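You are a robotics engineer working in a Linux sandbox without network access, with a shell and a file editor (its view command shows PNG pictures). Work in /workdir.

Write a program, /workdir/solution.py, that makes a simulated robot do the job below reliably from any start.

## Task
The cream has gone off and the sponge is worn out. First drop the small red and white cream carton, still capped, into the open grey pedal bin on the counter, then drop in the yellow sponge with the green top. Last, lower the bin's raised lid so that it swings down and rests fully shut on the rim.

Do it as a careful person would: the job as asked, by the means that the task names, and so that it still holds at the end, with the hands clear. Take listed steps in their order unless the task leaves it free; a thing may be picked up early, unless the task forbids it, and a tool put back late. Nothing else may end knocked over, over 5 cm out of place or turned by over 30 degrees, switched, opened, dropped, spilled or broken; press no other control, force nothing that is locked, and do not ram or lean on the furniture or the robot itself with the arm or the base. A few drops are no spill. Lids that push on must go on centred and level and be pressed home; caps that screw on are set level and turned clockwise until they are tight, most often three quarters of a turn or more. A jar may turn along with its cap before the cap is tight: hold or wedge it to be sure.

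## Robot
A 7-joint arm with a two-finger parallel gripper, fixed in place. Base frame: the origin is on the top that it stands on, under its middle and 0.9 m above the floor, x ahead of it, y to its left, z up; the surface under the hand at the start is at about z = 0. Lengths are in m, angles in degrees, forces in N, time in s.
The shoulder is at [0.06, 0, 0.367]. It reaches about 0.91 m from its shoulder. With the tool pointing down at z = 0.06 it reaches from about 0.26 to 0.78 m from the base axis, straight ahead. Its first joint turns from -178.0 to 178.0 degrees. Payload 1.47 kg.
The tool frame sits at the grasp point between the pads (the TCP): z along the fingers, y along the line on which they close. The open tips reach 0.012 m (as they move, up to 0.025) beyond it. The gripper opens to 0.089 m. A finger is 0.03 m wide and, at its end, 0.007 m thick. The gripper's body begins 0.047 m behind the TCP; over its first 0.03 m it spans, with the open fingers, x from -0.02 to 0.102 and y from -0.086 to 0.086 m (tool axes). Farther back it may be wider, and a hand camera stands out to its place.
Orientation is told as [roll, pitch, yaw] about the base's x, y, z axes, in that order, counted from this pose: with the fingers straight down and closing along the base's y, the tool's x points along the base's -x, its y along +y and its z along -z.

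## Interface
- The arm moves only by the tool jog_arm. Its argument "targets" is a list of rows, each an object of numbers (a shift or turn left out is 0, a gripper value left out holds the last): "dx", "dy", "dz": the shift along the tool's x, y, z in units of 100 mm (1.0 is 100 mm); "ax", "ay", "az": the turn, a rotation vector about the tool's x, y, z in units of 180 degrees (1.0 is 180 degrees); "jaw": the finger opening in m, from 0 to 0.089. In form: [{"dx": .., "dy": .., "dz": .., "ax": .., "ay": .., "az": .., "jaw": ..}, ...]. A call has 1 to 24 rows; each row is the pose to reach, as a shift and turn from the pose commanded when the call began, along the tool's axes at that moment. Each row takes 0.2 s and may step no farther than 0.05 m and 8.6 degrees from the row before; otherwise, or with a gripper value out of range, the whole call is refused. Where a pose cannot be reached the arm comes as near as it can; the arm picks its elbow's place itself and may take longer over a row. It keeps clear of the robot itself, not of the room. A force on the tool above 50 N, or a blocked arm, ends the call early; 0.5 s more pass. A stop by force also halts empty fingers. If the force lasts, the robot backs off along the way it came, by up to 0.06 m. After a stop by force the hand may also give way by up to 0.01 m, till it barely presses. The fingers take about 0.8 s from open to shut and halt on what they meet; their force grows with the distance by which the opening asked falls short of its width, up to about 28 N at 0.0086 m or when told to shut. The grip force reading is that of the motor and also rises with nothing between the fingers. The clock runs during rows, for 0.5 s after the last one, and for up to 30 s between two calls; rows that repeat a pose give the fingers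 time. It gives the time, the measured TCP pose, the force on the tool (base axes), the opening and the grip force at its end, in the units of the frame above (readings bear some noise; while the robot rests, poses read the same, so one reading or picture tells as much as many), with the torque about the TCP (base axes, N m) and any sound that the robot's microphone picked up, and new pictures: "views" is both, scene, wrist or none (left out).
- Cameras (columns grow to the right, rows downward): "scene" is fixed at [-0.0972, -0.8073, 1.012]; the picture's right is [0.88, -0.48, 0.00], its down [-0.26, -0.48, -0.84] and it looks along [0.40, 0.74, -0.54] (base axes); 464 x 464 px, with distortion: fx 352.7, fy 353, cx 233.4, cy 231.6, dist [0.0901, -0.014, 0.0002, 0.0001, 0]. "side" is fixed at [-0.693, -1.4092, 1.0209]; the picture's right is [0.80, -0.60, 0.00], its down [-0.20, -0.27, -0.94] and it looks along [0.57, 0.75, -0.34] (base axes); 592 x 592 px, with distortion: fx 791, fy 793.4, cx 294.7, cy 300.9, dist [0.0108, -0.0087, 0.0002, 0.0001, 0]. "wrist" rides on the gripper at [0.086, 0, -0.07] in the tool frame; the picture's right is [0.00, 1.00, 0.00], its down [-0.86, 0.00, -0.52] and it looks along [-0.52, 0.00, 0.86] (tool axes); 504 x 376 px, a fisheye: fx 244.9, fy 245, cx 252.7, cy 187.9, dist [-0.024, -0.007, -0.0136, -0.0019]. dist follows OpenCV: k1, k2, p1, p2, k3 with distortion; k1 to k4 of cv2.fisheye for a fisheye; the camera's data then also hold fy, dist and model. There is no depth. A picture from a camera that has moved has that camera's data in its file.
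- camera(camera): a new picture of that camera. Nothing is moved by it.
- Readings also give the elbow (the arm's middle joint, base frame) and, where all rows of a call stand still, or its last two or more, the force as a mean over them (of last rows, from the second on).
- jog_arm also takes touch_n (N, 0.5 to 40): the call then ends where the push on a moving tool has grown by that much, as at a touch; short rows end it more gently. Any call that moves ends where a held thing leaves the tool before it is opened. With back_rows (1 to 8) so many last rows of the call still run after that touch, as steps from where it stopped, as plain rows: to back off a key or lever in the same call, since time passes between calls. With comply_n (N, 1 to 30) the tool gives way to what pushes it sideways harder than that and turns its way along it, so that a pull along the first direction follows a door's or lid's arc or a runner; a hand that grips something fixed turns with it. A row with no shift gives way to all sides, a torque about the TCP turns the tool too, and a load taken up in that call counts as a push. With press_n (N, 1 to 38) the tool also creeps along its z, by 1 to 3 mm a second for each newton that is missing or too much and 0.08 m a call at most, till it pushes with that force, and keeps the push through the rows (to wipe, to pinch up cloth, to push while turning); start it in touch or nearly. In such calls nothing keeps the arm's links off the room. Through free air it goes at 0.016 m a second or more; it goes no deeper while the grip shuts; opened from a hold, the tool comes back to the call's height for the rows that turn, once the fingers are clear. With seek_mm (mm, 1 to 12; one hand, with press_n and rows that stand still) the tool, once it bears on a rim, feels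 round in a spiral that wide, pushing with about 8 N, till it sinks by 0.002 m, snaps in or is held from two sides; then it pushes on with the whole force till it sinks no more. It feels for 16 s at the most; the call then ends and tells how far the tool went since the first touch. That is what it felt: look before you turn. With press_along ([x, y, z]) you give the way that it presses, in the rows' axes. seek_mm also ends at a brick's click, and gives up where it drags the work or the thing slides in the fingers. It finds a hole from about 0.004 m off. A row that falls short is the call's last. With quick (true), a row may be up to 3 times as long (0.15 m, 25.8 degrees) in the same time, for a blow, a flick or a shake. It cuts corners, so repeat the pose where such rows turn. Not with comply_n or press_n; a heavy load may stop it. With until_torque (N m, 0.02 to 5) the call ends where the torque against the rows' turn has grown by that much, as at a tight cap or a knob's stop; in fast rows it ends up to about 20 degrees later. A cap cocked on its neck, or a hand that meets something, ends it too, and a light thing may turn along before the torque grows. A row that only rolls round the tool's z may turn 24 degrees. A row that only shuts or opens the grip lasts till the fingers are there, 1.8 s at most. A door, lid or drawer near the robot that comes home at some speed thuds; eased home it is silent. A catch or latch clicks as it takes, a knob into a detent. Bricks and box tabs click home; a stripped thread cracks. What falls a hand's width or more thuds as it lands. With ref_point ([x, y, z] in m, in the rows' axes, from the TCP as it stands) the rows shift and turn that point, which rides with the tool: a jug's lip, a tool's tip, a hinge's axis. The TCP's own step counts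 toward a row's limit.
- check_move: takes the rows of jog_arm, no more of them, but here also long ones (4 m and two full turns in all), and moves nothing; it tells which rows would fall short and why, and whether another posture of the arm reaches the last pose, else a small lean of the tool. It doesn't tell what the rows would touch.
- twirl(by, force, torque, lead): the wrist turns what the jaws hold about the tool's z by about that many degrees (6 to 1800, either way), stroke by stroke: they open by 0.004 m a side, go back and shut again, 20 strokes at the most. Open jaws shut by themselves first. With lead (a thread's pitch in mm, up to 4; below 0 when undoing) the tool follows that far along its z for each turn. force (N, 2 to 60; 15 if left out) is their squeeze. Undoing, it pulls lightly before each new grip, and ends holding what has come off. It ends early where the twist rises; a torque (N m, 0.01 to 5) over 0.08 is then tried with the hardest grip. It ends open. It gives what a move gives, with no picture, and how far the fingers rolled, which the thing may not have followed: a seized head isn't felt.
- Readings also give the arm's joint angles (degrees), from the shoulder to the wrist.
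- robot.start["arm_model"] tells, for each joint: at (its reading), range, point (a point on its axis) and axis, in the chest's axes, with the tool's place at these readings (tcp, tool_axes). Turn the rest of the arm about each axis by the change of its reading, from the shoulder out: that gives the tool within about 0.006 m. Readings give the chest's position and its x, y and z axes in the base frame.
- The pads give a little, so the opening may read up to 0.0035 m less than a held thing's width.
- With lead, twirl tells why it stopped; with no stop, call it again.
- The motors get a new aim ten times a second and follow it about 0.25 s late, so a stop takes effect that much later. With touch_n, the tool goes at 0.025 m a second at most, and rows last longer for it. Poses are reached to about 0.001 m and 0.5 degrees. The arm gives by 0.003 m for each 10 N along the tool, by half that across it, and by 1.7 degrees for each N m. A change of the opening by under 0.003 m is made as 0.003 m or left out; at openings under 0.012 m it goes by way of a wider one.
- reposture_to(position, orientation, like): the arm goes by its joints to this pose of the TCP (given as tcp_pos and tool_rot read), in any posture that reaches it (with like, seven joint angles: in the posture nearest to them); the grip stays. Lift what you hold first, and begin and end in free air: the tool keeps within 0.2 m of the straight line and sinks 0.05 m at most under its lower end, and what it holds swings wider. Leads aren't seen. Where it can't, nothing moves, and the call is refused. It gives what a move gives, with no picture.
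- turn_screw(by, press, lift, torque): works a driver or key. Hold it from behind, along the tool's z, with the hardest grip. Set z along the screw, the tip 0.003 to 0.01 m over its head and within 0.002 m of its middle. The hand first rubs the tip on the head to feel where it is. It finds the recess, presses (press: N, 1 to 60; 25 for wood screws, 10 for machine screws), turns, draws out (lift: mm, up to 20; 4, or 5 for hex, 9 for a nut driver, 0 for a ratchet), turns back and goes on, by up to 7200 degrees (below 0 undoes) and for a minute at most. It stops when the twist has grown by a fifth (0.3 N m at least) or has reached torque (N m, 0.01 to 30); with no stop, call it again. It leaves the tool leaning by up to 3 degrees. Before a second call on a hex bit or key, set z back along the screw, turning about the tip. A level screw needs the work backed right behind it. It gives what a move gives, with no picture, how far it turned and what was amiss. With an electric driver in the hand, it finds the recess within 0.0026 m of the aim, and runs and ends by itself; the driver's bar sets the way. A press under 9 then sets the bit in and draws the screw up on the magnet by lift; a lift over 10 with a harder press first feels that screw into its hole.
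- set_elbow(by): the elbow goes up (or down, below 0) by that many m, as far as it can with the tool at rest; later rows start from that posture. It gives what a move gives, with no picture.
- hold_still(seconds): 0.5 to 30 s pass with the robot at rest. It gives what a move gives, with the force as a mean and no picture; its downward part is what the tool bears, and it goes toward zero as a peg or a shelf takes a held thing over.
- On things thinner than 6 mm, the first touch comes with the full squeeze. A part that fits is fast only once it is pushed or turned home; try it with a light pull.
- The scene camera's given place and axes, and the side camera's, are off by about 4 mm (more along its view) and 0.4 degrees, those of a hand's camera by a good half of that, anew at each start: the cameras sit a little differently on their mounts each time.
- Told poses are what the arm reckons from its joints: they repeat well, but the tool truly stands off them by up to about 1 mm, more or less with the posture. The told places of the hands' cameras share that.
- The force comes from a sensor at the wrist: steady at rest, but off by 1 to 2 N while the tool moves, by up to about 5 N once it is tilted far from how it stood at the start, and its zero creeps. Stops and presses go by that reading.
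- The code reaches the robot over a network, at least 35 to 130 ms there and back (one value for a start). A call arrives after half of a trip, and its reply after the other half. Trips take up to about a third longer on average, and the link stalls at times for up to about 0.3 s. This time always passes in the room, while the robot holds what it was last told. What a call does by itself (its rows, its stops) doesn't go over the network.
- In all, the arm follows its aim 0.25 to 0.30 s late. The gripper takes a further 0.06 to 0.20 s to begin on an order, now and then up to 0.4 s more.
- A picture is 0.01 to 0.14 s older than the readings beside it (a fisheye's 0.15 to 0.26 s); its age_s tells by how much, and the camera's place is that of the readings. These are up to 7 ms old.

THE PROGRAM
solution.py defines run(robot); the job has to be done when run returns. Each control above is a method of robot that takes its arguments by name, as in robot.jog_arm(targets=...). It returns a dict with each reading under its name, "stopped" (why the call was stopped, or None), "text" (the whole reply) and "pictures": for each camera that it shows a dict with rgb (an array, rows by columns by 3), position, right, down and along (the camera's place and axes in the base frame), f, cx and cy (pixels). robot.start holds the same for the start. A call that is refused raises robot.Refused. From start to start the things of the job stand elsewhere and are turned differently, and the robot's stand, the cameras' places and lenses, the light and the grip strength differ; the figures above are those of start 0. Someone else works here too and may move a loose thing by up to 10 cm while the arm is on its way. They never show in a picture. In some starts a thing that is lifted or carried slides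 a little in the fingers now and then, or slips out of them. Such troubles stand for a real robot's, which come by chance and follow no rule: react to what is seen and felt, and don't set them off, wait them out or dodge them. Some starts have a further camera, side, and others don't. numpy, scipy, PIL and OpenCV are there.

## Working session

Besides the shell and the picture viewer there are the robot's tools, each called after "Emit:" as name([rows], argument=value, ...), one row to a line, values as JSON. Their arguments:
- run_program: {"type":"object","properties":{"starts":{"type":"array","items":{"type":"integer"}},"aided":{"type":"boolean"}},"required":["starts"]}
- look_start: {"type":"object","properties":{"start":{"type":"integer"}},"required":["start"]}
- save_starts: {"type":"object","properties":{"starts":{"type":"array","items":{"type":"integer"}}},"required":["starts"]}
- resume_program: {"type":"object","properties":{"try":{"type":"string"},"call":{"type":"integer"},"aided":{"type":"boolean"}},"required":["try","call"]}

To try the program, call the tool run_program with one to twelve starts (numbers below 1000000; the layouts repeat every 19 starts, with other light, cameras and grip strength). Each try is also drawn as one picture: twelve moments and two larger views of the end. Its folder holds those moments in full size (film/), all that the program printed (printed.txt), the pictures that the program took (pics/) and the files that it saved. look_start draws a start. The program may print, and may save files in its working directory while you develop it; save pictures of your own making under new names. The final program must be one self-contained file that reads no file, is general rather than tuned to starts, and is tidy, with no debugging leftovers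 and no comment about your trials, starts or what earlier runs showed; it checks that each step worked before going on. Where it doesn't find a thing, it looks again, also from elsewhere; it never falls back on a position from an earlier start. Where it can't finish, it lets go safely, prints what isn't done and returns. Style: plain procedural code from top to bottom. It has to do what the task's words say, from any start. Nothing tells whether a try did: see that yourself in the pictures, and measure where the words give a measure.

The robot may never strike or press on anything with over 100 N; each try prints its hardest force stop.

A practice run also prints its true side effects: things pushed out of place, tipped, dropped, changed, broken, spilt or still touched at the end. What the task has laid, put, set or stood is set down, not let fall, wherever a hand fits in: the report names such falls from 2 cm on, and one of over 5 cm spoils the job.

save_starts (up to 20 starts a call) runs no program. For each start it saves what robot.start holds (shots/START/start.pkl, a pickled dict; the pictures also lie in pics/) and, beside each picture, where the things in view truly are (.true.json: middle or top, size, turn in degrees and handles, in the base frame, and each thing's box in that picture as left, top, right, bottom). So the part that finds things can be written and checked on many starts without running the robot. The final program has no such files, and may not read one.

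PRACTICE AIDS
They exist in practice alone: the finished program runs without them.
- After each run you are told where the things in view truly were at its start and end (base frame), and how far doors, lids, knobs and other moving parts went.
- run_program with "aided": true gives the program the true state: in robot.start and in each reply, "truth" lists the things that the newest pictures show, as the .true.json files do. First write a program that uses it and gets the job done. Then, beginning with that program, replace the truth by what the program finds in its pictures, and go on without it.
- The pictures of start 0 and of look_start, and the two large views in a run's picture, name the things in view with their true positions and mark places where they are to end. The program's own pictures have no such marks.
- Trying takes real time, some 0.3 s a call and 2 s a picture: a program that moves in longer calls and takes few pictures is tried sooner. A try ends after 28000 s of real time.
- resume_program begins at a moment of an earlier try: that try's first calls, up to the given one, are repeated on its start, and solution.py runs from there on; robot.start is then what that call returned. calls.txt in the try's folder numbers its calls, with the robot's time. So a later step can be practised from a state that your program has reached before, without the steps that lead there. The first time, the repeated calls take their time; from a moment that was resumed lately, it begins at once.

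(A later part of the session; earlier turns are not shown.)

```bash
cd /workdir && cat src/e_plan.py; cat ed.py dev.py t.py
```

```text
# ---------------------------------------------------------------- planning

def tool_axes(z, y):
    """Tool orientations with the fingers along z that close as nearly along y as they can."""
    z = unit(z)
    x = unit(np.cross(y, z))
    return np.stack([x, np.cross(z, x), z], -1)


def pointing(bearing, tilt, roll):
    """Tool orientations that lean by tilt from straight down toward the bearing, rolled about the fingers."""
    return turn(level(bearing - np.pi / 2) * tilt[:, None]) @ yawed(roll) @ TOOL_DOWN


def effort(a, b):
    """A measure of the way between postures."""
    return np.linalg.norm((a - b) * [1, 1, 0.8, 0.8, 0.5, 0.5, 0.3], axis=-1)


def strain(q):
    """How awkward postures are: near the ends of the joints' ranges, or with the arm twisted."""
    left = np.minimum(q - ARM["limits"][:, 0], ARM["limits"][:, 1] - q)
    return (np.maximum(0.25 - left, 0) * 3).sum(-1) + 0.4 * np.maximum(np.abs(q[..., [2, 4]]) - 1.2, 0).sum(-1)


def search(low, high, pose_of, judge, count=900):
    """The best few postures for a family of tool poses: (postures, costs, parameters), the safe ones only.

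    pose_of maps parameters between low and high to tool poses; judge maps postures and parameters to
    their clearances and costs. Random trials are followed by rounds of trials near the best ones.
    """
    low, high = np.array(low, float), np.array(high, float)
    params = RANDOM.uniform(low, high, (count, len(low)))
    pos = pose_of(params)[0]
    seeds = np.tile(np.radians([0.0, 0, 0, 95, 0, 80, 0]), (count, 1))
    seeds[:, 0] = np.arctan2(pos[:, 1], pos[:, 0] - ARM["points"][0, 0])
    seeds += RANDOM.normal(0, 0.7, (count, 1)) * [1, 0, -1, 0, 0, 0, 0]
    seeds[:, 6] = RANDOM.uniform(-2.5, 2.5, count)
    seeds[::3] = NOW["q"]
    seeds += RANDOM.normal(0, 0.35, seeds.shape)
    pool = np.empty((0, 9 + len(low)))
    for stage in range(7):
        q, reached = solve(*pose_of(params), seeds, 12 if stage else 22)
        if reached.any():
            q, params = q[reached], params[reached]
            spare, costs = judge(q, params)
            costs = costs + strain(q) + 40 * np.maximum(0.03 - spare, 0) + 150 * np.maximum(0.008 - spare, 0)
            pool = np.vstack([pool, np.c_[q, spare, costs, params]])
        if not len(pool):
            break
        totals, best = pool[:, 8] + 0.5 * effort(pool[:, :7], NOW["q"]), []
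        while len(best) < 14 and np.isfinite(totals.min()):
            best.append(totals.argmin())
            totals[effort(pool[:, :7], pool[best[-1], :7]) < 0.3] = np.inf
        pool = pool[best]
        parents = np.repeat(pool, 16, axis=0)
        params = parents[:, 9:] + RANDOM.normal(size=parents[:, 9:].shape) * np.minimum(high - low, 1.5) * 0.17 * 0.8 ** stage
        params = np.clip(params, low, high)
        seeds = parents[:, :7] + RANDOM.normal(0, 0.25, (len(parents), 7))
    pool = pool[pool[:, 7] > (-0.004 if (pool[:, 7] > -0.004).any() else -0.012)]
    return pool[:, :7], pool[:, 8], pool[:, 9:]


def along_line(q, poses, jaw, load=None, ignore=()):
    """The least clearance, the mean strain and the last posture as the tool goes from q through the poses."""
    spare, cost = np.ones(len(q)), 0
    for pos, rot in poses:
        q, reached = solve(pos, rot, q, 8)
        missed = np.linalg.norm(link_frames(q)[1][:, 7] - pos, axis=1)
        spare = np.minimum(spare, np.where(reached, clearance(q, jaw, load, ignore), -0.03 - missed))
        cost = cost + strain(q) / len(poses)
    return spare, cost, q


def carrying_safety(q, load):
    """Measures that are all above zero where a load that slipped would land on the bare counter or in the bin."""
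    axes, origins = link_frames(q)
    middle = origins[:, 7] + axes[:, 7] @ load[:, :3].mean(0)
    off_plate = box_distance(middle * [1, 1, 0], [*STAND_BOXES[0][:2], 0], STAND_BOXES[0][3:]) - 0.05
    inward = in_room(middle)[0]
    return np.c_[off_plate, inward - 0.08, 0.55 - inward, 0.1 * (-axes[:, 7, 2, 2] - 0.25)]


def safe_shares(a, b, spare, step=0.025):
    """How far, from 0 to 1, the arm stays safe along each straight way between postures."""
    counts = (np.abs(b - a) @ SWEEP / step).astype(int) + 2
    way = np.repeat(np.arange(len(a)), counts)
    done = np.concatenate([np.arange(count) for count in counts])
    unsafe = spare(a[way] + ((done + 1) / counts[way])[:, None] * (b - a)[way]) < 0
    shares = np.ones(len(a))
    np.minimum.at(shares, way[unsafe], (done / counts[way])[unsafe])
    return shares


def clear_ways(a, b, spare):
    clear = np.ones(len(a), bool)
    for step in (0.3, 0.1, 0.025):
        if clear.any():
            clear[clear] = safe_shares(a[clear], b[clear], spare, step) == 1
    return clear


def grow_trees(goals, spare, rounds):
    """Grow trees of safe moves from the present posture and from the goals; the chain where they meet, or None."""
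    nodes = np.vstack([NOW["q"], goals])
    parents, from_goal = np.full(len(nodes), -1), np.arange(len(nodes)) > 0
    fresh = np.arange(1, len(nodes))
    for turn_number in range(rounds):
        gaps = np.where(from_goal[fresh, None] != from_goal, effort(nodes[fresh, None], nodes), np.inf)
        best = np.argsort(gaps.min(1))[:10]
        pairs = np.c_[fresh, gaps.argmin(1)][best]
        for pair in pairs[clear_ways(nodes[pairs[:, 0]], nodes[pairs[:, 1]], spare)]:
            chain = sorted(pair, key=lambda node: from_goal[node])
            for _ in nodes:
                chain = [node for node in (parents[chain[0]], *chain, parents[chain[-1]]) if node >= 0]
            return nodes[chain]
        side = np.flatnonzero(from_goal == (turn_number % 2 == 0))
        aims = nodes[0] + RANDOM.uniform(0, 1, (24, 1)) * (RANDOM.choice(goals, 24) - nodes[0])
        aims += RANDOM.normal(0, 0.6, aims.shape)
        aims[:8] = nodes[RANDOM.choice(side, 8)]
        axes, origins = link_frames(aims[:8])
        aims[:8] = solve(origins[:, 7] + RANDOM.normal(0.17 * UP, 0.08, (8, 3)), axes[:, 7], aims[:8], 4)[0]
        near = side[effort(aims[:, None], nodes[side]).argmin(1)]
        steps = np.clip(aims, *ARM["limits"].T) - nodes[near]
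        steps *= np.minimum(0.6 / (np.abs(steps) @ SWEEP + 1e-6), 1)[:, None]
        shares = safe_shares(nodes[near], nodes[near] + steps, spare)
        grown = shares > 0.2
        if grown.any():
            fresh = len(nodes) + np.arange(grown.sum())
            nodes = np.vstack([nodes, (nodes[near] + 0.9 * shares[:, None] * steps)[grown]])
            parents, from_goal = np.r_[parents, near[grown]], np.r_[from_goal, from_goal[near[grown]]]
    return None


def shorten(chain, goals, costs, spare):
    """The cheapest way to a goal by the chain's postures and others between and near them, and that goal's index."""
    between = (chain[1:] + chain[:-1]) / 2
    inner = np.vstack([chain[1:-1], between, 0.6 * chain[1:-1] + 0.2 * (chain[2:] + chain[:-2])])
    nodes = np.vstack([goals, chain[:1], inner])
    first, second = np.triu_indices(len(nodes), 1)
    first, second = first[second >= len(goals)], second[second >= len(goals)]
    clear = clear_ways(nodes[first], nodes[second], spare)
    graph = np.zeros((len(nodes), len(nodes)))
    known = effort(chain[:, None], nodes).argmin(1)
    first, second = np.r_[first[clear], known[:-1]], np.r_[second[clear], known[1:]]
    graph[first, second] = effort(nodes[first], nodes[second]) + 0.4
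    lengths, before = dijkstra(graph, directed=False, indices=len(goals), return_predecessors=True)
    way = [(lengths[:len(goals)] + costs).argmin()]
    for _ in nodes:
        way = [node for node in (before[way[0]], *way) if node >= 0]
    return nodes[way], way[-1]


def find_way(goals, costs, jaw, load=None):
    """A safe chain of postures from the present one to one of the goals, and that goal's index."""
    totals = costs + 0.5 * effort(goals, NOW["q"])
    for extra, careful, worse, rounds in ((0.025, True, 0.8, 16), (0.012, True, 2, 30), (0.004, False, 4, 60),
                                          (0.0, False, np.inf, 120)):
        def room(q):
            free = margins(q, jaw, load) - extra
            return np.c_[free, carrying_safety(q, load)] if careful and load is not None else free

        def spare(q):
            """Near its ends a way may be as tight as they are."""
            allowed = lacking - 0.06 * (np.abs(q[:, None] - ends) @ SWEEP)[..., None]
            return (room(q) + np.maximum(allowed, 0).max(1)).min(1)

        chosen = np.flatnonzero(totals <= totals.min() + worse)[:8]
        ends = np.vstack([NOW["q"], goals[chosen]])
        lacking = 0.003 - room(ends)
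        chain = grow_trees(goals[chosen], spare, rounds)
        if chain is not None:
            for _ in range(2):
                chain, index = shorten(chain, goals[chosen], costs[chosen], spare)
            return chain, chosen[index]
    return None, None


def view_goals(target, distances, heights, dislike):
    """Postures from which the hand's camera looks at the target; dislike gives the cost of a camera place."""
    def eye_of(p):
        return target + p[:, 2:3] * (np.cos(p[:, 1:2]) * level(p[:, 0]) + np.sin(p[:, 1:2]) * UP)

    def pose_of(p):
        rot = pointing(p[:, 0] + np.pi, np.pi / 2 - p[:, 1], p[:, 3]) @ turn([0, np.radians(25), 0])
        return eye_of(p) - rot @ ARM["eye"], rot

    return search([-7, np.radians(heights[0]), distances[0], -7], [7, np.radians(heights[1]), distances[1], 7], pose_of,
                  lambda q, p: (clearance(q, OPEN, NOW["load"]) - 0.02, dislike(eye_of(p)) + 0.5 * effort(q, NOW["q"])))


def grasp_pose(name, p):
    """Tool poses that take the thing.

    p is the side it is taken by, the lean along and across the jaws, a twist, and a shift along and across them.
    """
    middle, axes = WORLD[name]
    sides = np.array([s * axes[:, i] for s in (1, -1) for i in range(3) if abs(axes[2, i]) < 0.5 and SIZE[name][i] < 0.07])
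    across = sides[(p[:, 0] * len(sides)).astype(int) % len(sides)]
    square = tool_axes(-UP + 0 * across, across)
    rot = yawed(p[:, 3]) @ square @ turn(p[:, 1:2] * [0, 1, 0]) @ turn(p[:, 2:3] * [1, 0, 0])
    top = middle[2] + np.abs(axes[2]) @ SIZE[name] / 2
    lowest = 0.003 + np.abs(rot[:, 2]) @ [0.015, 0.025, 0.025]
    shift = np.einsum("nij,nj->ni", square[..., :2], p[:, 4:])
    return middle * [1, 1, 0] + shift + np.maximum(top - 0.023, lowest)[:, None] * UP, rot


def hover(name):
    """How far short of the grasp the hand stops to look: over a lying carton, far enough to clear an upright one."""
    return HOVER + (0.05 if name == "carton" and WORLD[name][1][2, 2] < 0.5 else 0)


def grasp_goals(name):
    """Postures above the thing from which the hand can go straight down onto it and lift it."""
    def pose_of(p):
        pos, rot = grasp_pose(name, p)
        return pos - hover(name) * rot[:, :, 2], rot

    def judge(q, p):
        pos, rot = grasp_pose(name, p)
        poses = [(pos + shift, rot) for shift in (-hover(name) / 2 * rot[:, :, 2], 0, LIFT * UP)]
        spare, cost, _ = along_line(q, poses, OPEN, None, [name, "counter"])
        return np.minimum(spare, clearance(q, OPEN)), cost + np.abs(p[:, 1:]) @ [3.0, 20.0, 10.0, 40.0, 60.0]

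    loose = [1.0, 0.2, 0.35, 0.018, 0.009] if name == "sponge" else [0.9, 0.08, 0.15, 0.01, 0.007]
    return search([0, *-np.array(loose)], [1, *loose], pose_of, judge)


def drop_pose(load, p):
    """Tool poses with the load over the bin: p is the tool's bearing, tilt and roll and the load's offset."""
    rot = pointing(p[:, 0], p[:, 1], p[:, 2])
    lowest = (rot[:, 2] @ load[:, :3].T - load[:, 3]).min(1)
    pos = np.c_[WORLD["bin"][:2] + p[:, 3:5] - (rot @ load[:, :3].mean(0))[:, :2], BIN_HEIGHT + 0.03 - lowest]
    return pos, rot


def drop_goals(load, jaw):
    """Postures that hold the load over the bin's mouth and can lower it by the last parameter."""
    def judge(q, p):
        pos, rot = drop_pose(load, p)
        poses = [(pos - share * p[:, 5:] * UP, rot) for share in (0.5, 1)]
        spare, cost, low = along_line(q, poses, jaw, load + [0, 0, 0, 0.012])
        spare = np.minimum.reduce([spare, clearance(q, jaw, load), clearance(q, OPEN), clearance(low, OPEN)])
        slope = np.maximum(np.abs(rot[:, 2, 1]) - 0.3, 0)       # the load must not stay lying on the lower finger
        return spare, cost + 5 * slope + 1.5 * p[:, 1] + 20 * np.hypot(p[:, 3], p[:, 4]) - 12 * p[:, 5]

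    return search([-7, 0, -7, -0.025, -0.025, 0.04], [7, 1.25, 7, 0.025, 0.025, 0.17], lambda p: drop_pose(load, p), judge)


def hand_to_lid(q, jaw, angle):
    """The room between the lid at this angle and the arm, its fingers left out."""
    middles, radii, link = robot_balls(q, jaw)
    return (lid_distance(middles[:, link < 8], [*WORLD["bin"][:3], angle]) - radii[link < 8]).min(1) - 0.006


def tab_poses(p, angles):
    """Tool poses that pinch the lid's tab by its side edges with the lid at these angles.

    p is the way round that the tool faces, and its lean about the hinge with the lid shut and with it open.
    The tab widens toward the lid, so it is held, and turns, where it first passes the edge of the pads.
    """
    poses = []
    for angle in angles:
        hinge, axes = lid_frame([*WORLD["bin"][:3], angle])
        lean = p[:, 1] + (p[:, 2] - p[:, 1]) * angle / LID_OPEN
        rot = turn(-lean[:, None] * axes[:, 1]) @ tool_axes(np.tile(-UP, (len(p), 1)), np.sign(p[:, :1]) * axes[:, 1])
        if not poses:
            inward = -axes[:, 0] @ rot
            pivot = 0.003 * UP + inward / (np.abs(inward) / [0.015, 1, 0.008]).max(1, keepdims=True)
        poses.append((hinge + axes @ [TAB_END - 0.017, 0, 0.002] - np.einsum("nij,nj->ni", rot, pivot), rot))
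    return poses


def tab_goals(angles):
    """Postures from which the hand can pinch the tab and take the lid through these angles."""
    def pose_of(p):
        pos, rot = tab_poses(p, angles[:1])[0]
        return pos - 0.06 * rot[:, :, 2], rot

    def judge(q, p):
        spare, cost = clearance(q, OPEN), 0
        for angle, pose in zip(angles, tab_poses(p, angles)):
            room, more, q = along_line(q, [pose], OPEN, None, ["lid"])
            spare, cost = np.minimum.reduce([spare, room + 0.008, hand_to_lid(q, OPEN, angle)]), cost + more / len(angles)
        away = along_line(q, [(pose[0] - 0.06 * pose[1][:, :, 2], pose[1])], OPEN, None, ["lid"])[0]
        return np.minimum(spare, away), cost + 1.2 * (p[:, 1] + LID_OPEN - p[:, 2])

    return search([-1, -1.6, -1.6], [1, 0.3, 1.2], pose_of, judge, 1500)


def push_poses(p, swings):
    """Tool poses as the shut fingers' tips, set behind the lid's edge, swing it down by these angles.

    p is the place round the lid's edge, the fingers' lean out of the lid's plane and within it, their roll,
    how far the tips reach in from the edge and stand off behind it, and how far the tool turns along.
    """
    hinge, axes = lid_frame(WORLD["bin"])
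    outward = level(p[:, 0]) @ axes.T
    inward = -level(p[:, 0] + p[:, 2]) @ axes.T
    fingers = np.cos(p[:, 1:2]) * inward + np.sin(p[:, 1:2]) * axes[:, 2]
    rot = tool_axes(fingers, axes[:, 2]) @ yawed(p[:, 3])
    edge = np.where(np.abs(p[:, 0]) < 0.15, TAB_END - BIN_RADIUS, BIN_RADIUS)
    tip = BIN_RADIUS * axes[:, 0] + (edge - p[:, 4])[:, None] * outward + p[:, 5:6] * axes[:, 2]
    poses = []
    for by in swings:
        now = turn((by * p[:, 6])[:, None] * axes[:, 1]) @ rot
        poses.append((hinge + tip @ turn(by * axes[:, 1]).T - TIP_REACH * now[:, :, 2], now))
    return poses


def push_goals():
    """Postures from which the shut fingers can slip behind the lid's edge and swing the lid over."""
    swings = np.radians([0, 15, 30, 42])

    def pose_of(p):
        pos, rot = push_poses(p, [0])[0]
        return pos - 0.07 * rot[:, :, 2], rot

    def judge(q, p):
        spare, cost, raised = clearance(q, 0), 0, WORLD["bin"][3]
        for by, (pos, rot) in zip(swings, push_poses(p, swings)):
            poses = [(pos - short * rot[:, :, 2], rot) for short in ([0] if by else [0.035, 0.012, 0])]
            room, more, q = along_line(q, poses, 0, None, ["lid"] if by else [])
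            spare, cost = np.minimum(spare, room), cost + more / len(swings)
            for angle in np.linspace(0, raised - by + 0.2, 10) if by else []:
                spare = np.minimum(spare, hand_to_lid(q, 0, angle))
        wedge = np.maximum(p[:, 1], 0) ** 2 * 3
        return spare, cost + wedge + 0.5 * np.abs(p[:, 0]) + 15 * p[:, 5] - 30 * p[:, 4]

    return search([-1.7, -1.2, -1.0, -3.2, 0.015, 0.025, 0], [1.7, 0.9, 1.0, 3.2, 0.035, 0.07, 1], pose_of, judge, 2500)


def sub(p,a,b,n=1):
    p='/workdir/src/'+p; s=open(p).read(); assert a in s,(p,a); open(p,'w').write(s.replace(a,b) if n==0 else s.replace(a,b,n))
def between(p,a,b,new):
    p='/workdir/src/'+p; s=open(p).read(); i=s.index(a); j=s.index(b,i) if b else len(s); open(p,'w').write(s[:i]+new+s[j:])
import glob,time,pickle,sys
exec(''.join(open(f).read() for f in sorted(glob.glob('/workdir/src/[a-y]_*.py'))))
from kin import load
from tab import truth
np.set_printoptions(precision=3,suppress=True,linewidth=200)
cv2.setNumThreads(1)
def true_bin(T):
    b=np.array(T['pedal bin']['centre']); return np.array([b[0],b[1],np.radians(T['pedal bin']['yaw']+90),np.radians(T['pedal bin lid']['now'])])
def start_views(s,names=('scene','side','wrist')):
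    S=load(s); load_arm(S); q=np.radians(S['joint angles'])
    return [make_view(p,q,OPEN) for n,p in S['pictures'].items() if n in names]
def wrap(a): return (a+np.pi)%(2*np.pi)-np.pi
STARTS=sorted((int(d.split('/')[-1]) for d in glob.glob('/workdir/shots/*')),key=lambda s:(s%19,s))
ROOMS={0:(45,.7),1:(0,.8),2:(90,.7),3:(0,.8),4:(90,.8),5:(135,.85),6:(0,.75),7:(135,.8),8:(45,.75),9:(45,.5),10:(0,.8),11:(135,.85),12:(0,.9),13:(0,.8),14:(0,.75),15:(0,.85),16:(0,.85),17:(135,.75),18:(0,.8)}
def true_room(s):
    b,w=ROOMS[s%19]; b=np.radians(b); return np.r_[(-.14*level(b)-w*level(b+np.pi/2))[:2],b]
def true_thing(t):
    if 'corners' in t:
        c=np.array(t['corners'])[:,:2]; e=[c[1]-c[0],c[2]-c[1]]; e=max(e,key=np.linalg.norm); return np.r_[t['centre'][:2],np.arctan2(e[1],e[0])]
    return np.r_[t['centre'][:2],np.radians(t['yaw'])]
def true_world(s):
    T=truth(s); WORLD.clear(); WORLD.update(room=true_room(s),bin=true_bin(T),lid='seen')
    for n,k in (('carton','heavy cream carton'),('sponge','sponge')):
        if k in T: m,a=resting(n,true_thing(T[k])[None],0); WORLD[n]=(m[0],a[0])
def thing_err(n,r,tr):
    per=np.pi/2 if n=='carton' else np.pi
    a=np.arctan2(r[3][1,0],r[3][0,0])-np.arctan2(tr[1][1,0],tr[1][0,0]); a=(a+per/2)%per-per/2
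    return '%s %4.0f sc %.2f sh %.2f'%(((r[2]-tr[0])*1000).round(),np.degrees(a),r[0],r[1])

from PIL import Image, ImageDraw
from crop import mont
_RUNS={}
def run_views(run):
    if run not in _RUNS: _RUNS[run]=pickle.load(open(f'/workdir/runs/{run}/views.pkl','rb'))
    am,V=_RUNS[run]; load_arm({'arm_model':am,'chest position':[0,0,0.367]}); return V
def rv(run,i):
    p,q,jaw,ld,T,W=run_views(run)[i]; v=make_view(p,q,jaw,ld)
    WORLD.clear(); WORLD.update(W); WORLD.setdefault('lid','seen'); v['T']=T; v['q']=q; return v
def show(v,label='',g=0.6,pts=None,size=(504,376)):
    im=Image.fromarray((255*(v['rgb']/255.)**g).astype('uint8')); d=ImageDraw.Draw(im)
    if pts is not None:
        px,ok=project(v,pts)
        for u in px[ok]: d.ellipse([u[0]-.8,u[1]-.8,u[0]+.8,u[1]+.8],fill=(0,255,255))
    im=im.resize(size); ImageDraw.Draw(im).text((4,4),str(label),fill=(255,255,0)); return im
def bin_pts(v,pose):
    return np.vstack([body_outline(v['position'],pose[None],24)[0][0],lid_outline(pose[None],24)[0][0]])
from dev import *
for s in range(int(sys.argv[1]),19,2):
    S=load(s); load_arm(S); ARM['eye']=np.array([.086,0,-.07]); true_world(s); NOW['q']=np.radians(S['joint angles']); o=[];t0=time.time(); NOW['load']=None
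    if s==9: WORLD['bin'][3]=LID_OPEN; NOW['q']=np.radians([60,-40,0,100,0,110,0.])
    def go(tag,G,jaw,ld):
        q,c,P=G
        if not len(q): o.append(tag+' NOGOAL'); return
        t=time.time(); w,k=find_way(q,c,jaw,ld)
        if w is None: o.append(tag+' NOWAY'); return
        f=np.vstack([np.linspace(a,b,40) for a,b in zip(w,w[1:])])
        NOW['q']=w[-1]; p,R=tool_pose(w[-1])
        o.append('%s c%.1f L%d m%.0f%s'%(tag,c[k],len(w)-1,1000*clearance(f,jaw,ld).min(),str(np.degrees(P[k,1:]).round().astype(int)) if tag in('ca','sp') and c[k]>.5 else '')); return P[k:k+1]
    go('look',view_goals(np.r_[WORLD['bin'][:2],.38],(.35,.55),(25,75),lambda e:0),OPEN,None)
    for n in SIZE:
        k=go(n[:2],grasp_goals(n),OPEN,None)
        if k is None: WORLD.pop(n); continue
        p,R=(a[0] for a in grasp_pose(n,k)); m,a=WORLD.pop(n); ld=load_balls(n,(m-p)@R,R.T@a)
        NOW['q']=solve(p+LIFT*UP,R,NOW['q'])[0][0]
        go('drop',drop_goals(ld,.055),.055,ld)
    go('push',push_goals(),0,None)
    print(s,'|'.join(o),'t %.0f'%(time.time()-t0),flush=True)
```

```bash
cd /workdir && ls runs && ls runs/009_start22 runs/009_start25 2>/dev/null | head -30; grep -n "gap 0.00\|gap 0.01\|gap 0.02" runs/009_start25/printed.txt | head -12; grep -n "gap 0.00\|gap 0.01\|gap 0.02" runs/009_start28/printed.txt | head -12
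```

```text
003_start6
004_start1
005_start13
006_start16
006_start2
006_start9
007_start14
007_start16
007_start3
007_start4
007_start7
007_start9
008_start16
008_start7
009_start19
009_start20
009_start22
009_start24
009_start25
009_start27
009_start28
009_start29
009_start30
009_start31
009_start35
009_start9
runs/009_start22:
calls.txt
film
film.png
pics
printed.txt
solution.py
views.pkl

runs/009_start25:
calls.txt
film
film.png
pics
printed.txt
solution.py
views.pkl
28:18 jog t46/108 [ 0.254 -0.501  0.498] F [0 0 0] gap 0.0000/23 rows 3 drift 0 cl 0.077 
42:30 jog t74/177 [ 0.069 -0.587  0.038] F [ 0  2 10] gap 0.0229/25 rows 3 drift 1 cl 0.016 
43:31 jog t76/190 [ 0.068 -0.582  0.097] F [0 0 0] gap 0.0055/16 rows 5 drift 0 cl 0.015 
44:32 rep t81/224 [-0.024 -0.611  0.318] F [0 0 0] gap 0.0055/16 dev 11 cl 0.037 
45:33 rep t82/233 [-0.04  -0.68   0.653] F [ 0 -1  0] gap 0.0055/17 dev 2 cl 0.046 
46:34 rep t84/243 [ 0.15  -0.658  0.632] F [0 0 0] gap 0.0053/17 dev 2 cl 0.033 
47:35 rep t86/258 [ 0.249 -0.504  0.427] F [0 0 0] gap 0.0053/16 dev 13 cl 0.060 
51:38 jog t92/300 [ 0.249 -0.504  0.32 ] F [0 0 1] gap 0.0053/16 rows 6 drift 1 cl 0.025 
55:42 jog t98/317 [ 0.25  -0.503  0.427] F [0 0 0] gap 0.0000/21 rows 3 drift 0 cl 0.059 
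57:44 rep t100/323 [ 0.395 -0.337  0.593] F [0 0 0] gap 0.0000/21 dev 5 cl 0.096 
61:46 jog t108/343 [ 0.394 -0.337  0.593] F [0 0 0] gap 0.0000/20 rows 3 drift 0 cl 0.096 
62:47 rep t110/347 [ 0.166 -0.501  0.729] F [0 0 0] gap 0.0000/21 dev 1 cl 0.096 
42:31 rep t74/151 [0.215 0.253 0.198] F [0 5 5] gap 0.0000/18 dev 80 SWIVEL [ 79. -14.  -1. 141. -18.  78. -26.] -> [ 74.  -4.  -3. 145. -22.  62. -27.] cl 0.024 the held thing left the tool; the commanded pose is now the measured o stopped: the held thing left the tool; the commanded pose is now the m
68:54 jog t120/255 [ 0.371 -0.034  0.487] F [0 0 0] gap 0.0000/19 rows 3 drift 0 cl 0.054 
76:61 jog t137/290 [ 0.209 -0.126  0.038] F [ 0 -1 11] gap 0.0244/21 rows 3 drift 1 cl 0.003 
77:62 jog t139/302 [ 0.209 -0.126  0.103] F [0 0 0] gap 0.0080/24 rows 5 drift 21 cl 0.024 
78:63 rep t142/327 [ 0.317 -0.236  0.445] F [0 0 0] gap 0.0069/20 dev 3 cl 0.048 
79:64 rep t144/343 [ 0.38  -0.015  0.429] F [0 0 0] gap 0.0069/20 dev 2 cl 0.049 
83:67 jog t150/385 [ 0.38  -0.015  0.331] F [0 0 0] gap 0.0069/20 rows 5 drift 2 cl 0.028 
87:71 jog t156/400 [ 0.38  -0.015  0.428] F [0 0 0] gap 0.0000/20 rows 3 drift 0 cl 0.049 
89:73 rep t160/407 [ 0.32  -0.145  0.649] F [0 0 0] gap 0.0000/20 dev 3 cl 0.067 
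93:75 jog t170/428 [ 0.32  -0.145  0.649] F [0 0 0] gap 0.0000/19 rows 3 drift 0 cl 0.067 
94:76 rep t172/431 [0.268 0.14  0.68 ] F [0 0 0] gap 0.0000/20 dev 2 cl 0.031 
98:79 jog t176/442 [0.259 0.14  0.611] F [0 0 0] gap 0.0000/19 rows 4 drift 1 cl 0.021 
```

```bash
cd /workdir && sed -n 28,80p runs/009_start28/printed.txt | cut -c1-230; grep -l "left the tool" runs/*/printed.txt
```

```text
19 jog t49/99 [0.296 0.077 0.608] F [0 0 0] gap 0.0888/0 rows 3 drift 0 cl 0.024 
20 jog t51/101 [0.282 0.092 0.665] F [0 0 0] gap 0.0888/0 rows 4 drift 0 cl 0.011 
21 rep t54/106 [0.378 0.03  0.692] F [0 0 0] gap 0.0888/0 dev 3 cl 0.052 
22 cam wrist pic 7 94.0
   # bin [ 0.373 -0.01   2.305  1.641] [0.83 0.83] err [-7.  1.] -2.0
23 rep t58/120 [0.271 0.196 0.642] F [0 0 0] gap 0.0888/0 dev 3 cl 0.040 
24 rep t60/122 [0.244 0.239 0.5  ] F [ 0 -1  0] gap 0.0888/0 dev 6 cl 0.044 
25 rep t61/124 [0.206 0.296 0.181] F [0 0 0] gap 0.0888/0 dev 10 cl 0.025 
26 cam wrist pic 8 94.0
   # carton ['4.30 0.92 [0.225 0.242 0.059] yaw 23 up [0. 0. 1.]', '2.66 1.00 [0.237 0.222 0.029] yaw 29 up [0. 1. 0.]'] 0.5 err [  2. -10.  -8.] yaw -158.0
27 jog t63/129 [0.212 0.274 0.156] F [0 0 0] gap 0.0888/0 rows 2 drift 0 cl 0.019 
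28 jog t66/133 [0.224 0.243 0.095] F [-1  1  4] gap 0.0888/0 rows 4 drift 7 cl 0.014 
29 jog t68/137 [0.225 0.244 0.096] F [0 2 5] gap 0.0547/24 rows 3 drift 0 cl 0.017 
30 jog t70/141 [0.224 0.241 0.162] F [0 0 0] gap 0.0329/2 rows 5 drift 1 cl 0.015 stopped in row 5: the held thing left the tool; the commanded pose is 
31 rep t74/151 [0.215 0.253 0.198] F [0 5 5] gap 0.0000/18 dev 80 SWIVEL [ 79. -14.  -1. 141. -18.  78. -26.] -> [ 74.  -4.  -3. 145. -22.  62. -27.] cl 0.024 the held thing left the tool; the commanded pose is now the measured o 
32 jog t76/155 [0.215 0.249 0.196] F [0 0 0] gap 0.0888/0 rows 3 drift 0 cl 0.024 
33 cam wrist pic 9 94.0
34 cam scene pic 10 94.0
35 cam side pic 11 94.0
   # carton ['6.12 0.81 [0.227 0.225 0.059] yaw 23 up [0. 0. 1.]', '6.11 0.82 [0.226 0.225 0.059] yaw 19 up [0. 0. 1.]'] 0.55 err [-0. -8. -8.] yaw -156.0
36 rep t82/172 [0.196 0.3   0.208] F [0 0 0] gap 0.0888/0 dev 10 cl 0.032 
37 rep t83/173 [0.211 0.271 0.182] F [0 0 0] gap 0.0888/0 dev 13 cl 0.020 
38 rep t84/175 [0.209 0.28  0.212] F [0 0 0] gap 0.0888/0 dev 1 cl 0.027 
39 rep t86/176 [0.207 0.274 0.178] F [0 0 0] gap 0.0888/0 dev 3 cl 0.025 
40 cam wrist pic 12 94.0
   # carton ['4.45 0.93 [0.227 0.222 0.059] yaw 22 up [0. 0. 1.]', '2.73 0.99 [0.236 0.202 0.029] yaw 23 up [0. 1. 0.]'] 0.5 err [ -0. -11.  -8.] yaw -156.0
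41 jog t87/181 [0.215 0.257 0.154] F [0 0 0] gap 0.0888/0 rows 2 drift 0 cl 0.019 
42 jog t91/185 [0.227 0.223 0.096] F [-1  0  4] gap 0.0888/0 rows 4 drift 1 cl 0.008 
43 jog t93/189 [0.228 0.224 0.096] F [1 1 6] gap 0.0545/24 rows 3 drift 0 cl 0.010 
44 jog t94/193 [0.226 0.22  0.162] F [ 0  1 -3] gap 0.0545/24 rows 5 drift 0 cl 0.013 
45 rep t100/207 [0.366 0.28  0.426] F [ 0  0 -2] gap 0.0545/24 dev 2 cl 0.017 
46 rep t102/212 [0.37  0.132 0.726] F [ 0  0 -2] gap 0.0545/23 dev 3 cl 0.068 
47 rep t104/217 [ 0.372 -0.034  0.486] F [ 0  0 -2] gap 0.0545/23 dev 2 cl 0.054 
48 cam wrist pic 13 94.0
49 cam scene pic 14 94.0
   # bin [ 0.377 -0.006  2.356  1.641] [0.62 0.42] err [-3.  5.] 1.0
50 jog t114/244 [ 0.372 -0.035  0.316] F [ 0  0 -2] gap 0.0545/23 rows 9 drift 3 cl 0.032 
51 jog t115/248 [ 0.372 -0.035  0.316] F [0 0 0] gap 0.0888/0 rows 3 drift 0 cl 0.028  heard: thud
52 jog t117/251 [ 0.371 -0.033  0.487] F [0 0 0] gap 0.0888/0 rows 6 drift 3 cl 0.053 
53 cam wrist pic 15 94.0
54 jog t120/255 [ 0.371 -0.034  0.487] F [0 0 0] gap 0.0000/19 rows 3 drift 0 cl 0.054 
55 jog t122/258 [ 0.371 -0.034  0.486] F [0 0 0] gap 0.0888/0 rows 3 drift 0 cl 0.054 
56 rep t126/263 [ 0.241 -0.203  0.34 ] F [0 0 0] gap 0.0888/0 dev 3 cl 0.029 
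57 rep t129/266 [ 0.215 -0.168  0.127] F [0 0 0] gap 0.0888/0 dev 3 cl 0.031 
58 cam wrist pic 16 94.0
   # sponge ['5.11 1.00 [ 0.209 -0.126  0.016] yaw 138 up [0. 0. 1.]', '4.29 0.84 [ 0.214 -0.13   0.016] yaw -18 up [0. 0. 1.]'] 0.5 err [-7.  2.  0.] yaw 
59 jog t131/271 [ 0.207 -0.155  0.1  ] F [0 0 0] gap 0.0888/0 rows 2 drift 1 cl 0.024 
60 jog t134/277 [ 0.209 -0.126  0.036] F [0 0 0] gap 0.0888/0 rows 4 drift 16 cl 0.001 
61 jog t137/290 [ 0.209 -0.126  0.038] F [ 0 -1 11] gap 0.0244/21 rows 3 drift 1 cl 0.003 
62 jog t139/302 [ 0.209 -0.126  0.103] F [0 0 0] gap 0.0080/24 rows 5 drift 21 cl 0.024 
63 rep t142/327 [ 0.317 -0.236  0.445] F [0 0 0] gap 0.0069/20 dev 3 cl 0.048 
64 rep t144/343 [ 0.38  -0.015  0.429] F [0 0 0] gap 0.0069/20 dev 2 cl 0.049 
65 cam wrist pic 17 94.0
runs/007_start4/printed.txt
runs/007_start9/printed.txt
runs/009_start28/printed.txt
runs/009_start35/printed.txt
runs/009_start9/printed.txt
```

```bash
cd /workdir && for r in 007_start4 009_start35 009_start9; do echo $r; grep -B3 -A6 "left the tool" runs/$r/printed.txt | cut -c1-200; done; grep -h "gap 0.05[0-9]*/2\|gap 0.0[0-2][0-9]*/" runs/009_start*/printed.txt | grep -v "gap 0.0000" | awk '{for(i=1;i<=NF;i++) if($i=="gap") print $(i+1)}' | cut -c1-5 | sort | uniq -c
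```

```text
007_start4
6 jog t18/57 [0.374 0.132 0.164] F [0 1 0] gap 0.0887/0 rows 2 drift 0 cl 0.065 
7 jog t22/64 [0.372 0.133 0.094] F [0 1 0] gap 0.0887/0 rows 4 drift 0 cl 0.068 
8 jog t24/68 [0.372 0.133 0.094] F [0 1 0] gap 0.0545/23 rows 3 drift 0 cl 0.068 
9 jog t26/73 [0.373 0.132 0.164] F [0 1 0] gap 0.0000/14 rows 5 drift 1 cl 0.068 stopped in row 5: the held thing left the tool; the commanded pose is 
10 jog t28/75 [0.373 0.132 0.164] F [0 1 0] gap 0.0887/0 rows 3 drift 0 cl 0.068 
11 cam wrist pic 5 94.0
12 cam scene pic 6 94.0
13 cam side pic 7 94.0
   # carton ['5.16 0.60 [0.367 0.118 0.059] yaw -11 up [0. 0. 1.]', '4.64 0.53 [0.372 0.121 0.059] yaw -1 up [0. 0. 1.]'] 0.55 err [-4. -1. -8.] yaw -12.0
14 rep t33/88 [0.367 0.116 0.194] F [0 1 0] gap 0.0887/0 dev 3 cl 0.065 
009_start35
43 jog t107/315 [ 0.207 -0.784  0.621] F [0 0 0] gap 0.0887/0 rows 3 drift 1 cl -0.002 
44 cam wrist pic 15 94.0
45 jog t108/322 [ 0.207 -0.784  0.62 ] F [-2  0  1] gap 0.0748/21 rows 3 drift 0 cl -0.010 
46 jog t113/333 [ 0.19  -0.57   0.532] F [0 0 0] gap 0.0499/0 rows 24 drift 51 cl 0.077 stopped in row 22: the held thing left the tool; the commanded pose is heard: thud
47 cam wrist pic 16 -0.0
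48 jog t115/339 [ 0.19  -0.57   0.532] F [0 0 0] gap 0.0887/0 rows 3 drift 0 cl 0.077 
49 jog t117/341 [ 0.184 -0.514  0.553] F [ 0  0 -1] gap 0.0887/0 rows 4 drift 3 cl 0.050 
50 cam scene pic 17 -0.0
51 rep t120/347 [ 0.269 -0.404  0.586] F [0 0 0] gap 0.0887/0 dev 6 cl 0.076 
52 cam wrist pic 18 -0.0
009_start9
8 jog t33/90 [ 0.476 -0.121  0.354] F [0 0 0] gap 0.0888/0 rows 3 drift 2 cl -0.002 
9 cam wrist pic 4 -0.0
10 jog t35/94 [ 0.478 -0.12   0.356] F [3 2 2] gap 0.0735/20 rows 3 drift 0 cl -0.009 
11 jog t40/102 [ 0.385 -0.027  0.564] F [0 0 0] gap 0.0501/0 rows 24 drift 4 cl 0.060 stopped in row 24: the held thing left the tool; the commanded pose is
12 jog t47/112 [0.292 0.075 0.594] F [ 4 -4 -2] gap 0.0501/1 rows 9 drift 5 cl 0.018 
13 cam wrist pic 5 94.0
14 jog t49/118 [0.292 0.075 0.594] F [0 0 0] gap 0.0888/0 rows 3 drift 0 cl 0.017 
15 jog t51/120 [0.315 0.051 0.643] F [0 0 0] gap 0.0888/0 rows 4 drift 2 cl 0.051 
16 rep t53/124 [ 0.328 -0.096  0.672] F [0 0 0] gap 0.0888/0 dev 2 cl 0.053 
17 cam wrist pic 6 94.0
--
24 jog t69/149 [0.219 0.246 0.094] F [0 0 0] gap 0.0888/0 rows 4 drift 1 cl 0.016 
25 jog t71/153 [0.22  0.247 0.095] F [1 0 0] gap 0.0549/20 rows 3 drift 0 cl 0.023 
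26 jog t73/157 [0.22  0.246 0.164] F [ 0  0 -2] gap 0.0549/21 rows 5 drift 2 cl 0.011 
27 rep t77/168 [0.179 0.27  0.225] F [0 0 0] gap 0.0135/2 dev 1 cl 0.031 the held thing left the tool; the commanded pose is now the measured o stopped: the held thing left the tool; the commanded pos
28 cam wrist pic 8 94.0
29 cam scene pic 9 94.0
   # bin [ 0.38  -0.019  2.329  1.641] [0.84 0.46] err [  0. -10.] -0.5
30 rep t81/186 [0.181 0.255 0.398] F [1 0 0] gap 0.0000/16 dev 6 cl 0.041 
31 jog t83/192 [0.181 0.255 0.398] F [0 0 0] gap 0.0888/0 rows 3 drift 0 cl 0.041 
32 cam wrist pic 10 94.0
      6 0.005
      4 0.006
      5 0.007
      1 0.008
      1 0.013
     16 0.022
     14 0.023
      7 0.024
      9 0.025
      3 0.026
      2 0.027
     59 0.054
```

```bash
cd /workdir && sed -n 36,75p runs/009_start9/printed.txt | cut -c1-220
```

```text
25 jog t71/153 [0.22  0.247 0.095] F [1 0 0] gap 0.0549/20 rows 3 drift 0 cl 0.023 
26 jog t73/157 [0.22  0.246 0.164] F [ 0  0 -2] gap 0.0549/21 rows 5 drift 2 cl 0.011 
27 rep t77/168 [0.179 0.27  0.225] F [0 0 0] gap 0.0135/2 dev 1 cl 0.031 the held thing left the tool; the commanded pose is now the measured o stopped: the held thing left the tool; the commanded pose is now the m
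28 cam wrist pic 8 94.0
29 cam scene pic 9 94.0
   # bin [ 0.38  -0.019  2.329  1.641] [0.84 0.46] err [  0. -10.] -0.5
30 rep t81/186 [0.181 0.255 0.398] F [1 0 0] gap 0.0000/16 dev 6 cl 0.041 
31 jog t83/192 [0.181 0.255 0.398] F [0 0 0] gap 0.0888/0 rows 3 drift 0 cl 0.041 
32 cam wrist pic 10 94.0
33 cam scene pic 11 94.0
   # carton ['3.85 0.97 [0.18  0.289 0.059] yaw 19 up [0. 0. 1.]', '3.76 0.96 [0.179 0.289 0.059] yaw 100 up [0. 0. 1.]'] 0.55 err [-3. -3. -8.] yaw -162.0
34 rep t89/217 [0.179 0.288 0.194] F [0 0 0] gap 0.0888/0 dev 2 cl 0.028 
35 cam wrist pic 12 94.0
   # carton ['4.74 0.90 [0.179 0.288 0.059] yaw 94 up [0. 0. 1.]', '4.69 0.90 [0.179 0.287 0.059] yaw 93 up [0. 0. 1.]'] 0.5 err [-4. -4. -8.] yaw -162.0
36 jog t91/226 [0.179 0.287 0.164] F [0 0 0] gap 0.0888/0 rows 3 drift 0 cl 0.020 
37 jog t94/236 [0.178 0.288 0.094] F [0 0 0] gap 0.0888/0 rows 4 drift 1 cl 0.007 
38 jog t96/240 [0.179 0.288 0.096] F [2 0 3] gap 0.0600/21 rows 3 drift 0 cl 0.007 
39 jog t98/243 [0.179 0.287 0.163] F [ 0  0 -2] gap 0.0555/18 rows 5 drift 2 cl 0.020 
40 rep t103/257 [0.217 0.321 0.466] F [ 0  0 -2] gap 0.0549/17 dev 6 cl 0.026 
41 rep t105/261 [0.232 0.276 0.587] F [ 0  0 -2] gap 0.0549/17 dev 6 cl 0.031 
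42 rep t107/267 [0.398 0.129 0.744] F [ 0  0 -2] gap 0.0543/20 dev 13 cl 0.055 
43 rep t110/273 [ 0.386 -0.012  0.498] F [ 0  0 -2] gap 0.0543/21 dev 2 cl 0.046 
44 cam wrist pic 13 94.0
45 cam scene pic 14 94.0
   # bin [ 0.379 -0.007  2.325  1.641] [0.64 0.58] err [-1.  2.] -0.8
46 jog t118/302 [ 0.385 -0.012  0.334] F [ 0  0 -2] gap 0.0543/20 rows 9 drift 0 cl 0.029 
47 jog t120/306 [ 0.385 -0.012  0.334] F [0 0 0] gap 0.0888/0 rows 3 drift 0 cl 0.029  heard: thud
48 jog t122/308 [ 0.386 -0.012  0.498] F [0 0 0] gap 0.0888/0 rows 6 drift 0 cl 0.046 
49 cam wrist pic 15 94.0
50 jog t124/312 [ 0.386 -0.012  0.498] F [0 0 0] gap 0.0000/16 rows 3 drift 0 cl 0.046 
51 jog t126/314 [ 0.386 -0.012  0.498] F [0 0 0] gap 0.0888/0 rows 3 drift 0 cl 0.046 
52 rep t130/320 [ 0.236 -0.226  0.37 ] F [0 0 0] gap 0.0888/0 dev 3 cl 0.036 
53 rep t131/322 [ 0.218 -0.168  0.13 ] F [0 0 0] gap 0.0888/0 dev 7 cl 0.022 
54 cam wrist pic 16 94.0
   # sponge ['4.34 0.91 [ 0.219 -0.125  0.016] yaw 142 up [0. 0. 1.]', '4.34 0.91 [ 0.219 -0.125  0.016] yaw 142 up [0. 0. 1.]'] 0.5 err [3. 3. 0.] yaw 
55 rep t135/331 [ 0.221 -0.165  0.128] F [0 0 0] gap 0.0888/0 dev 3 cl 0.029 
56 cam wrist pic 17 94.0
   # sponge ['4.25 0.88 [ 0.219 -0.127  0.016] yaw 141 up [0. 0. 1.]', '4.25 0.88 [ 0.219 -0.126  0.016] yaw 141 up [0. 0. 1.]'] 0.5 err [3. 1. 0.] yaw 
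57 jog t137/337 [ 0.219 -0.156  0.1  ] F [0 0 0] gap 0.0888/0 rows 2 drift 19 cl 0.023 
58 jog t141/346 [ 0.219 -0.127  0.036] F [-1 -1  1] gap 0.0888/0 rows 4 drift 9 cl 0.002 
```

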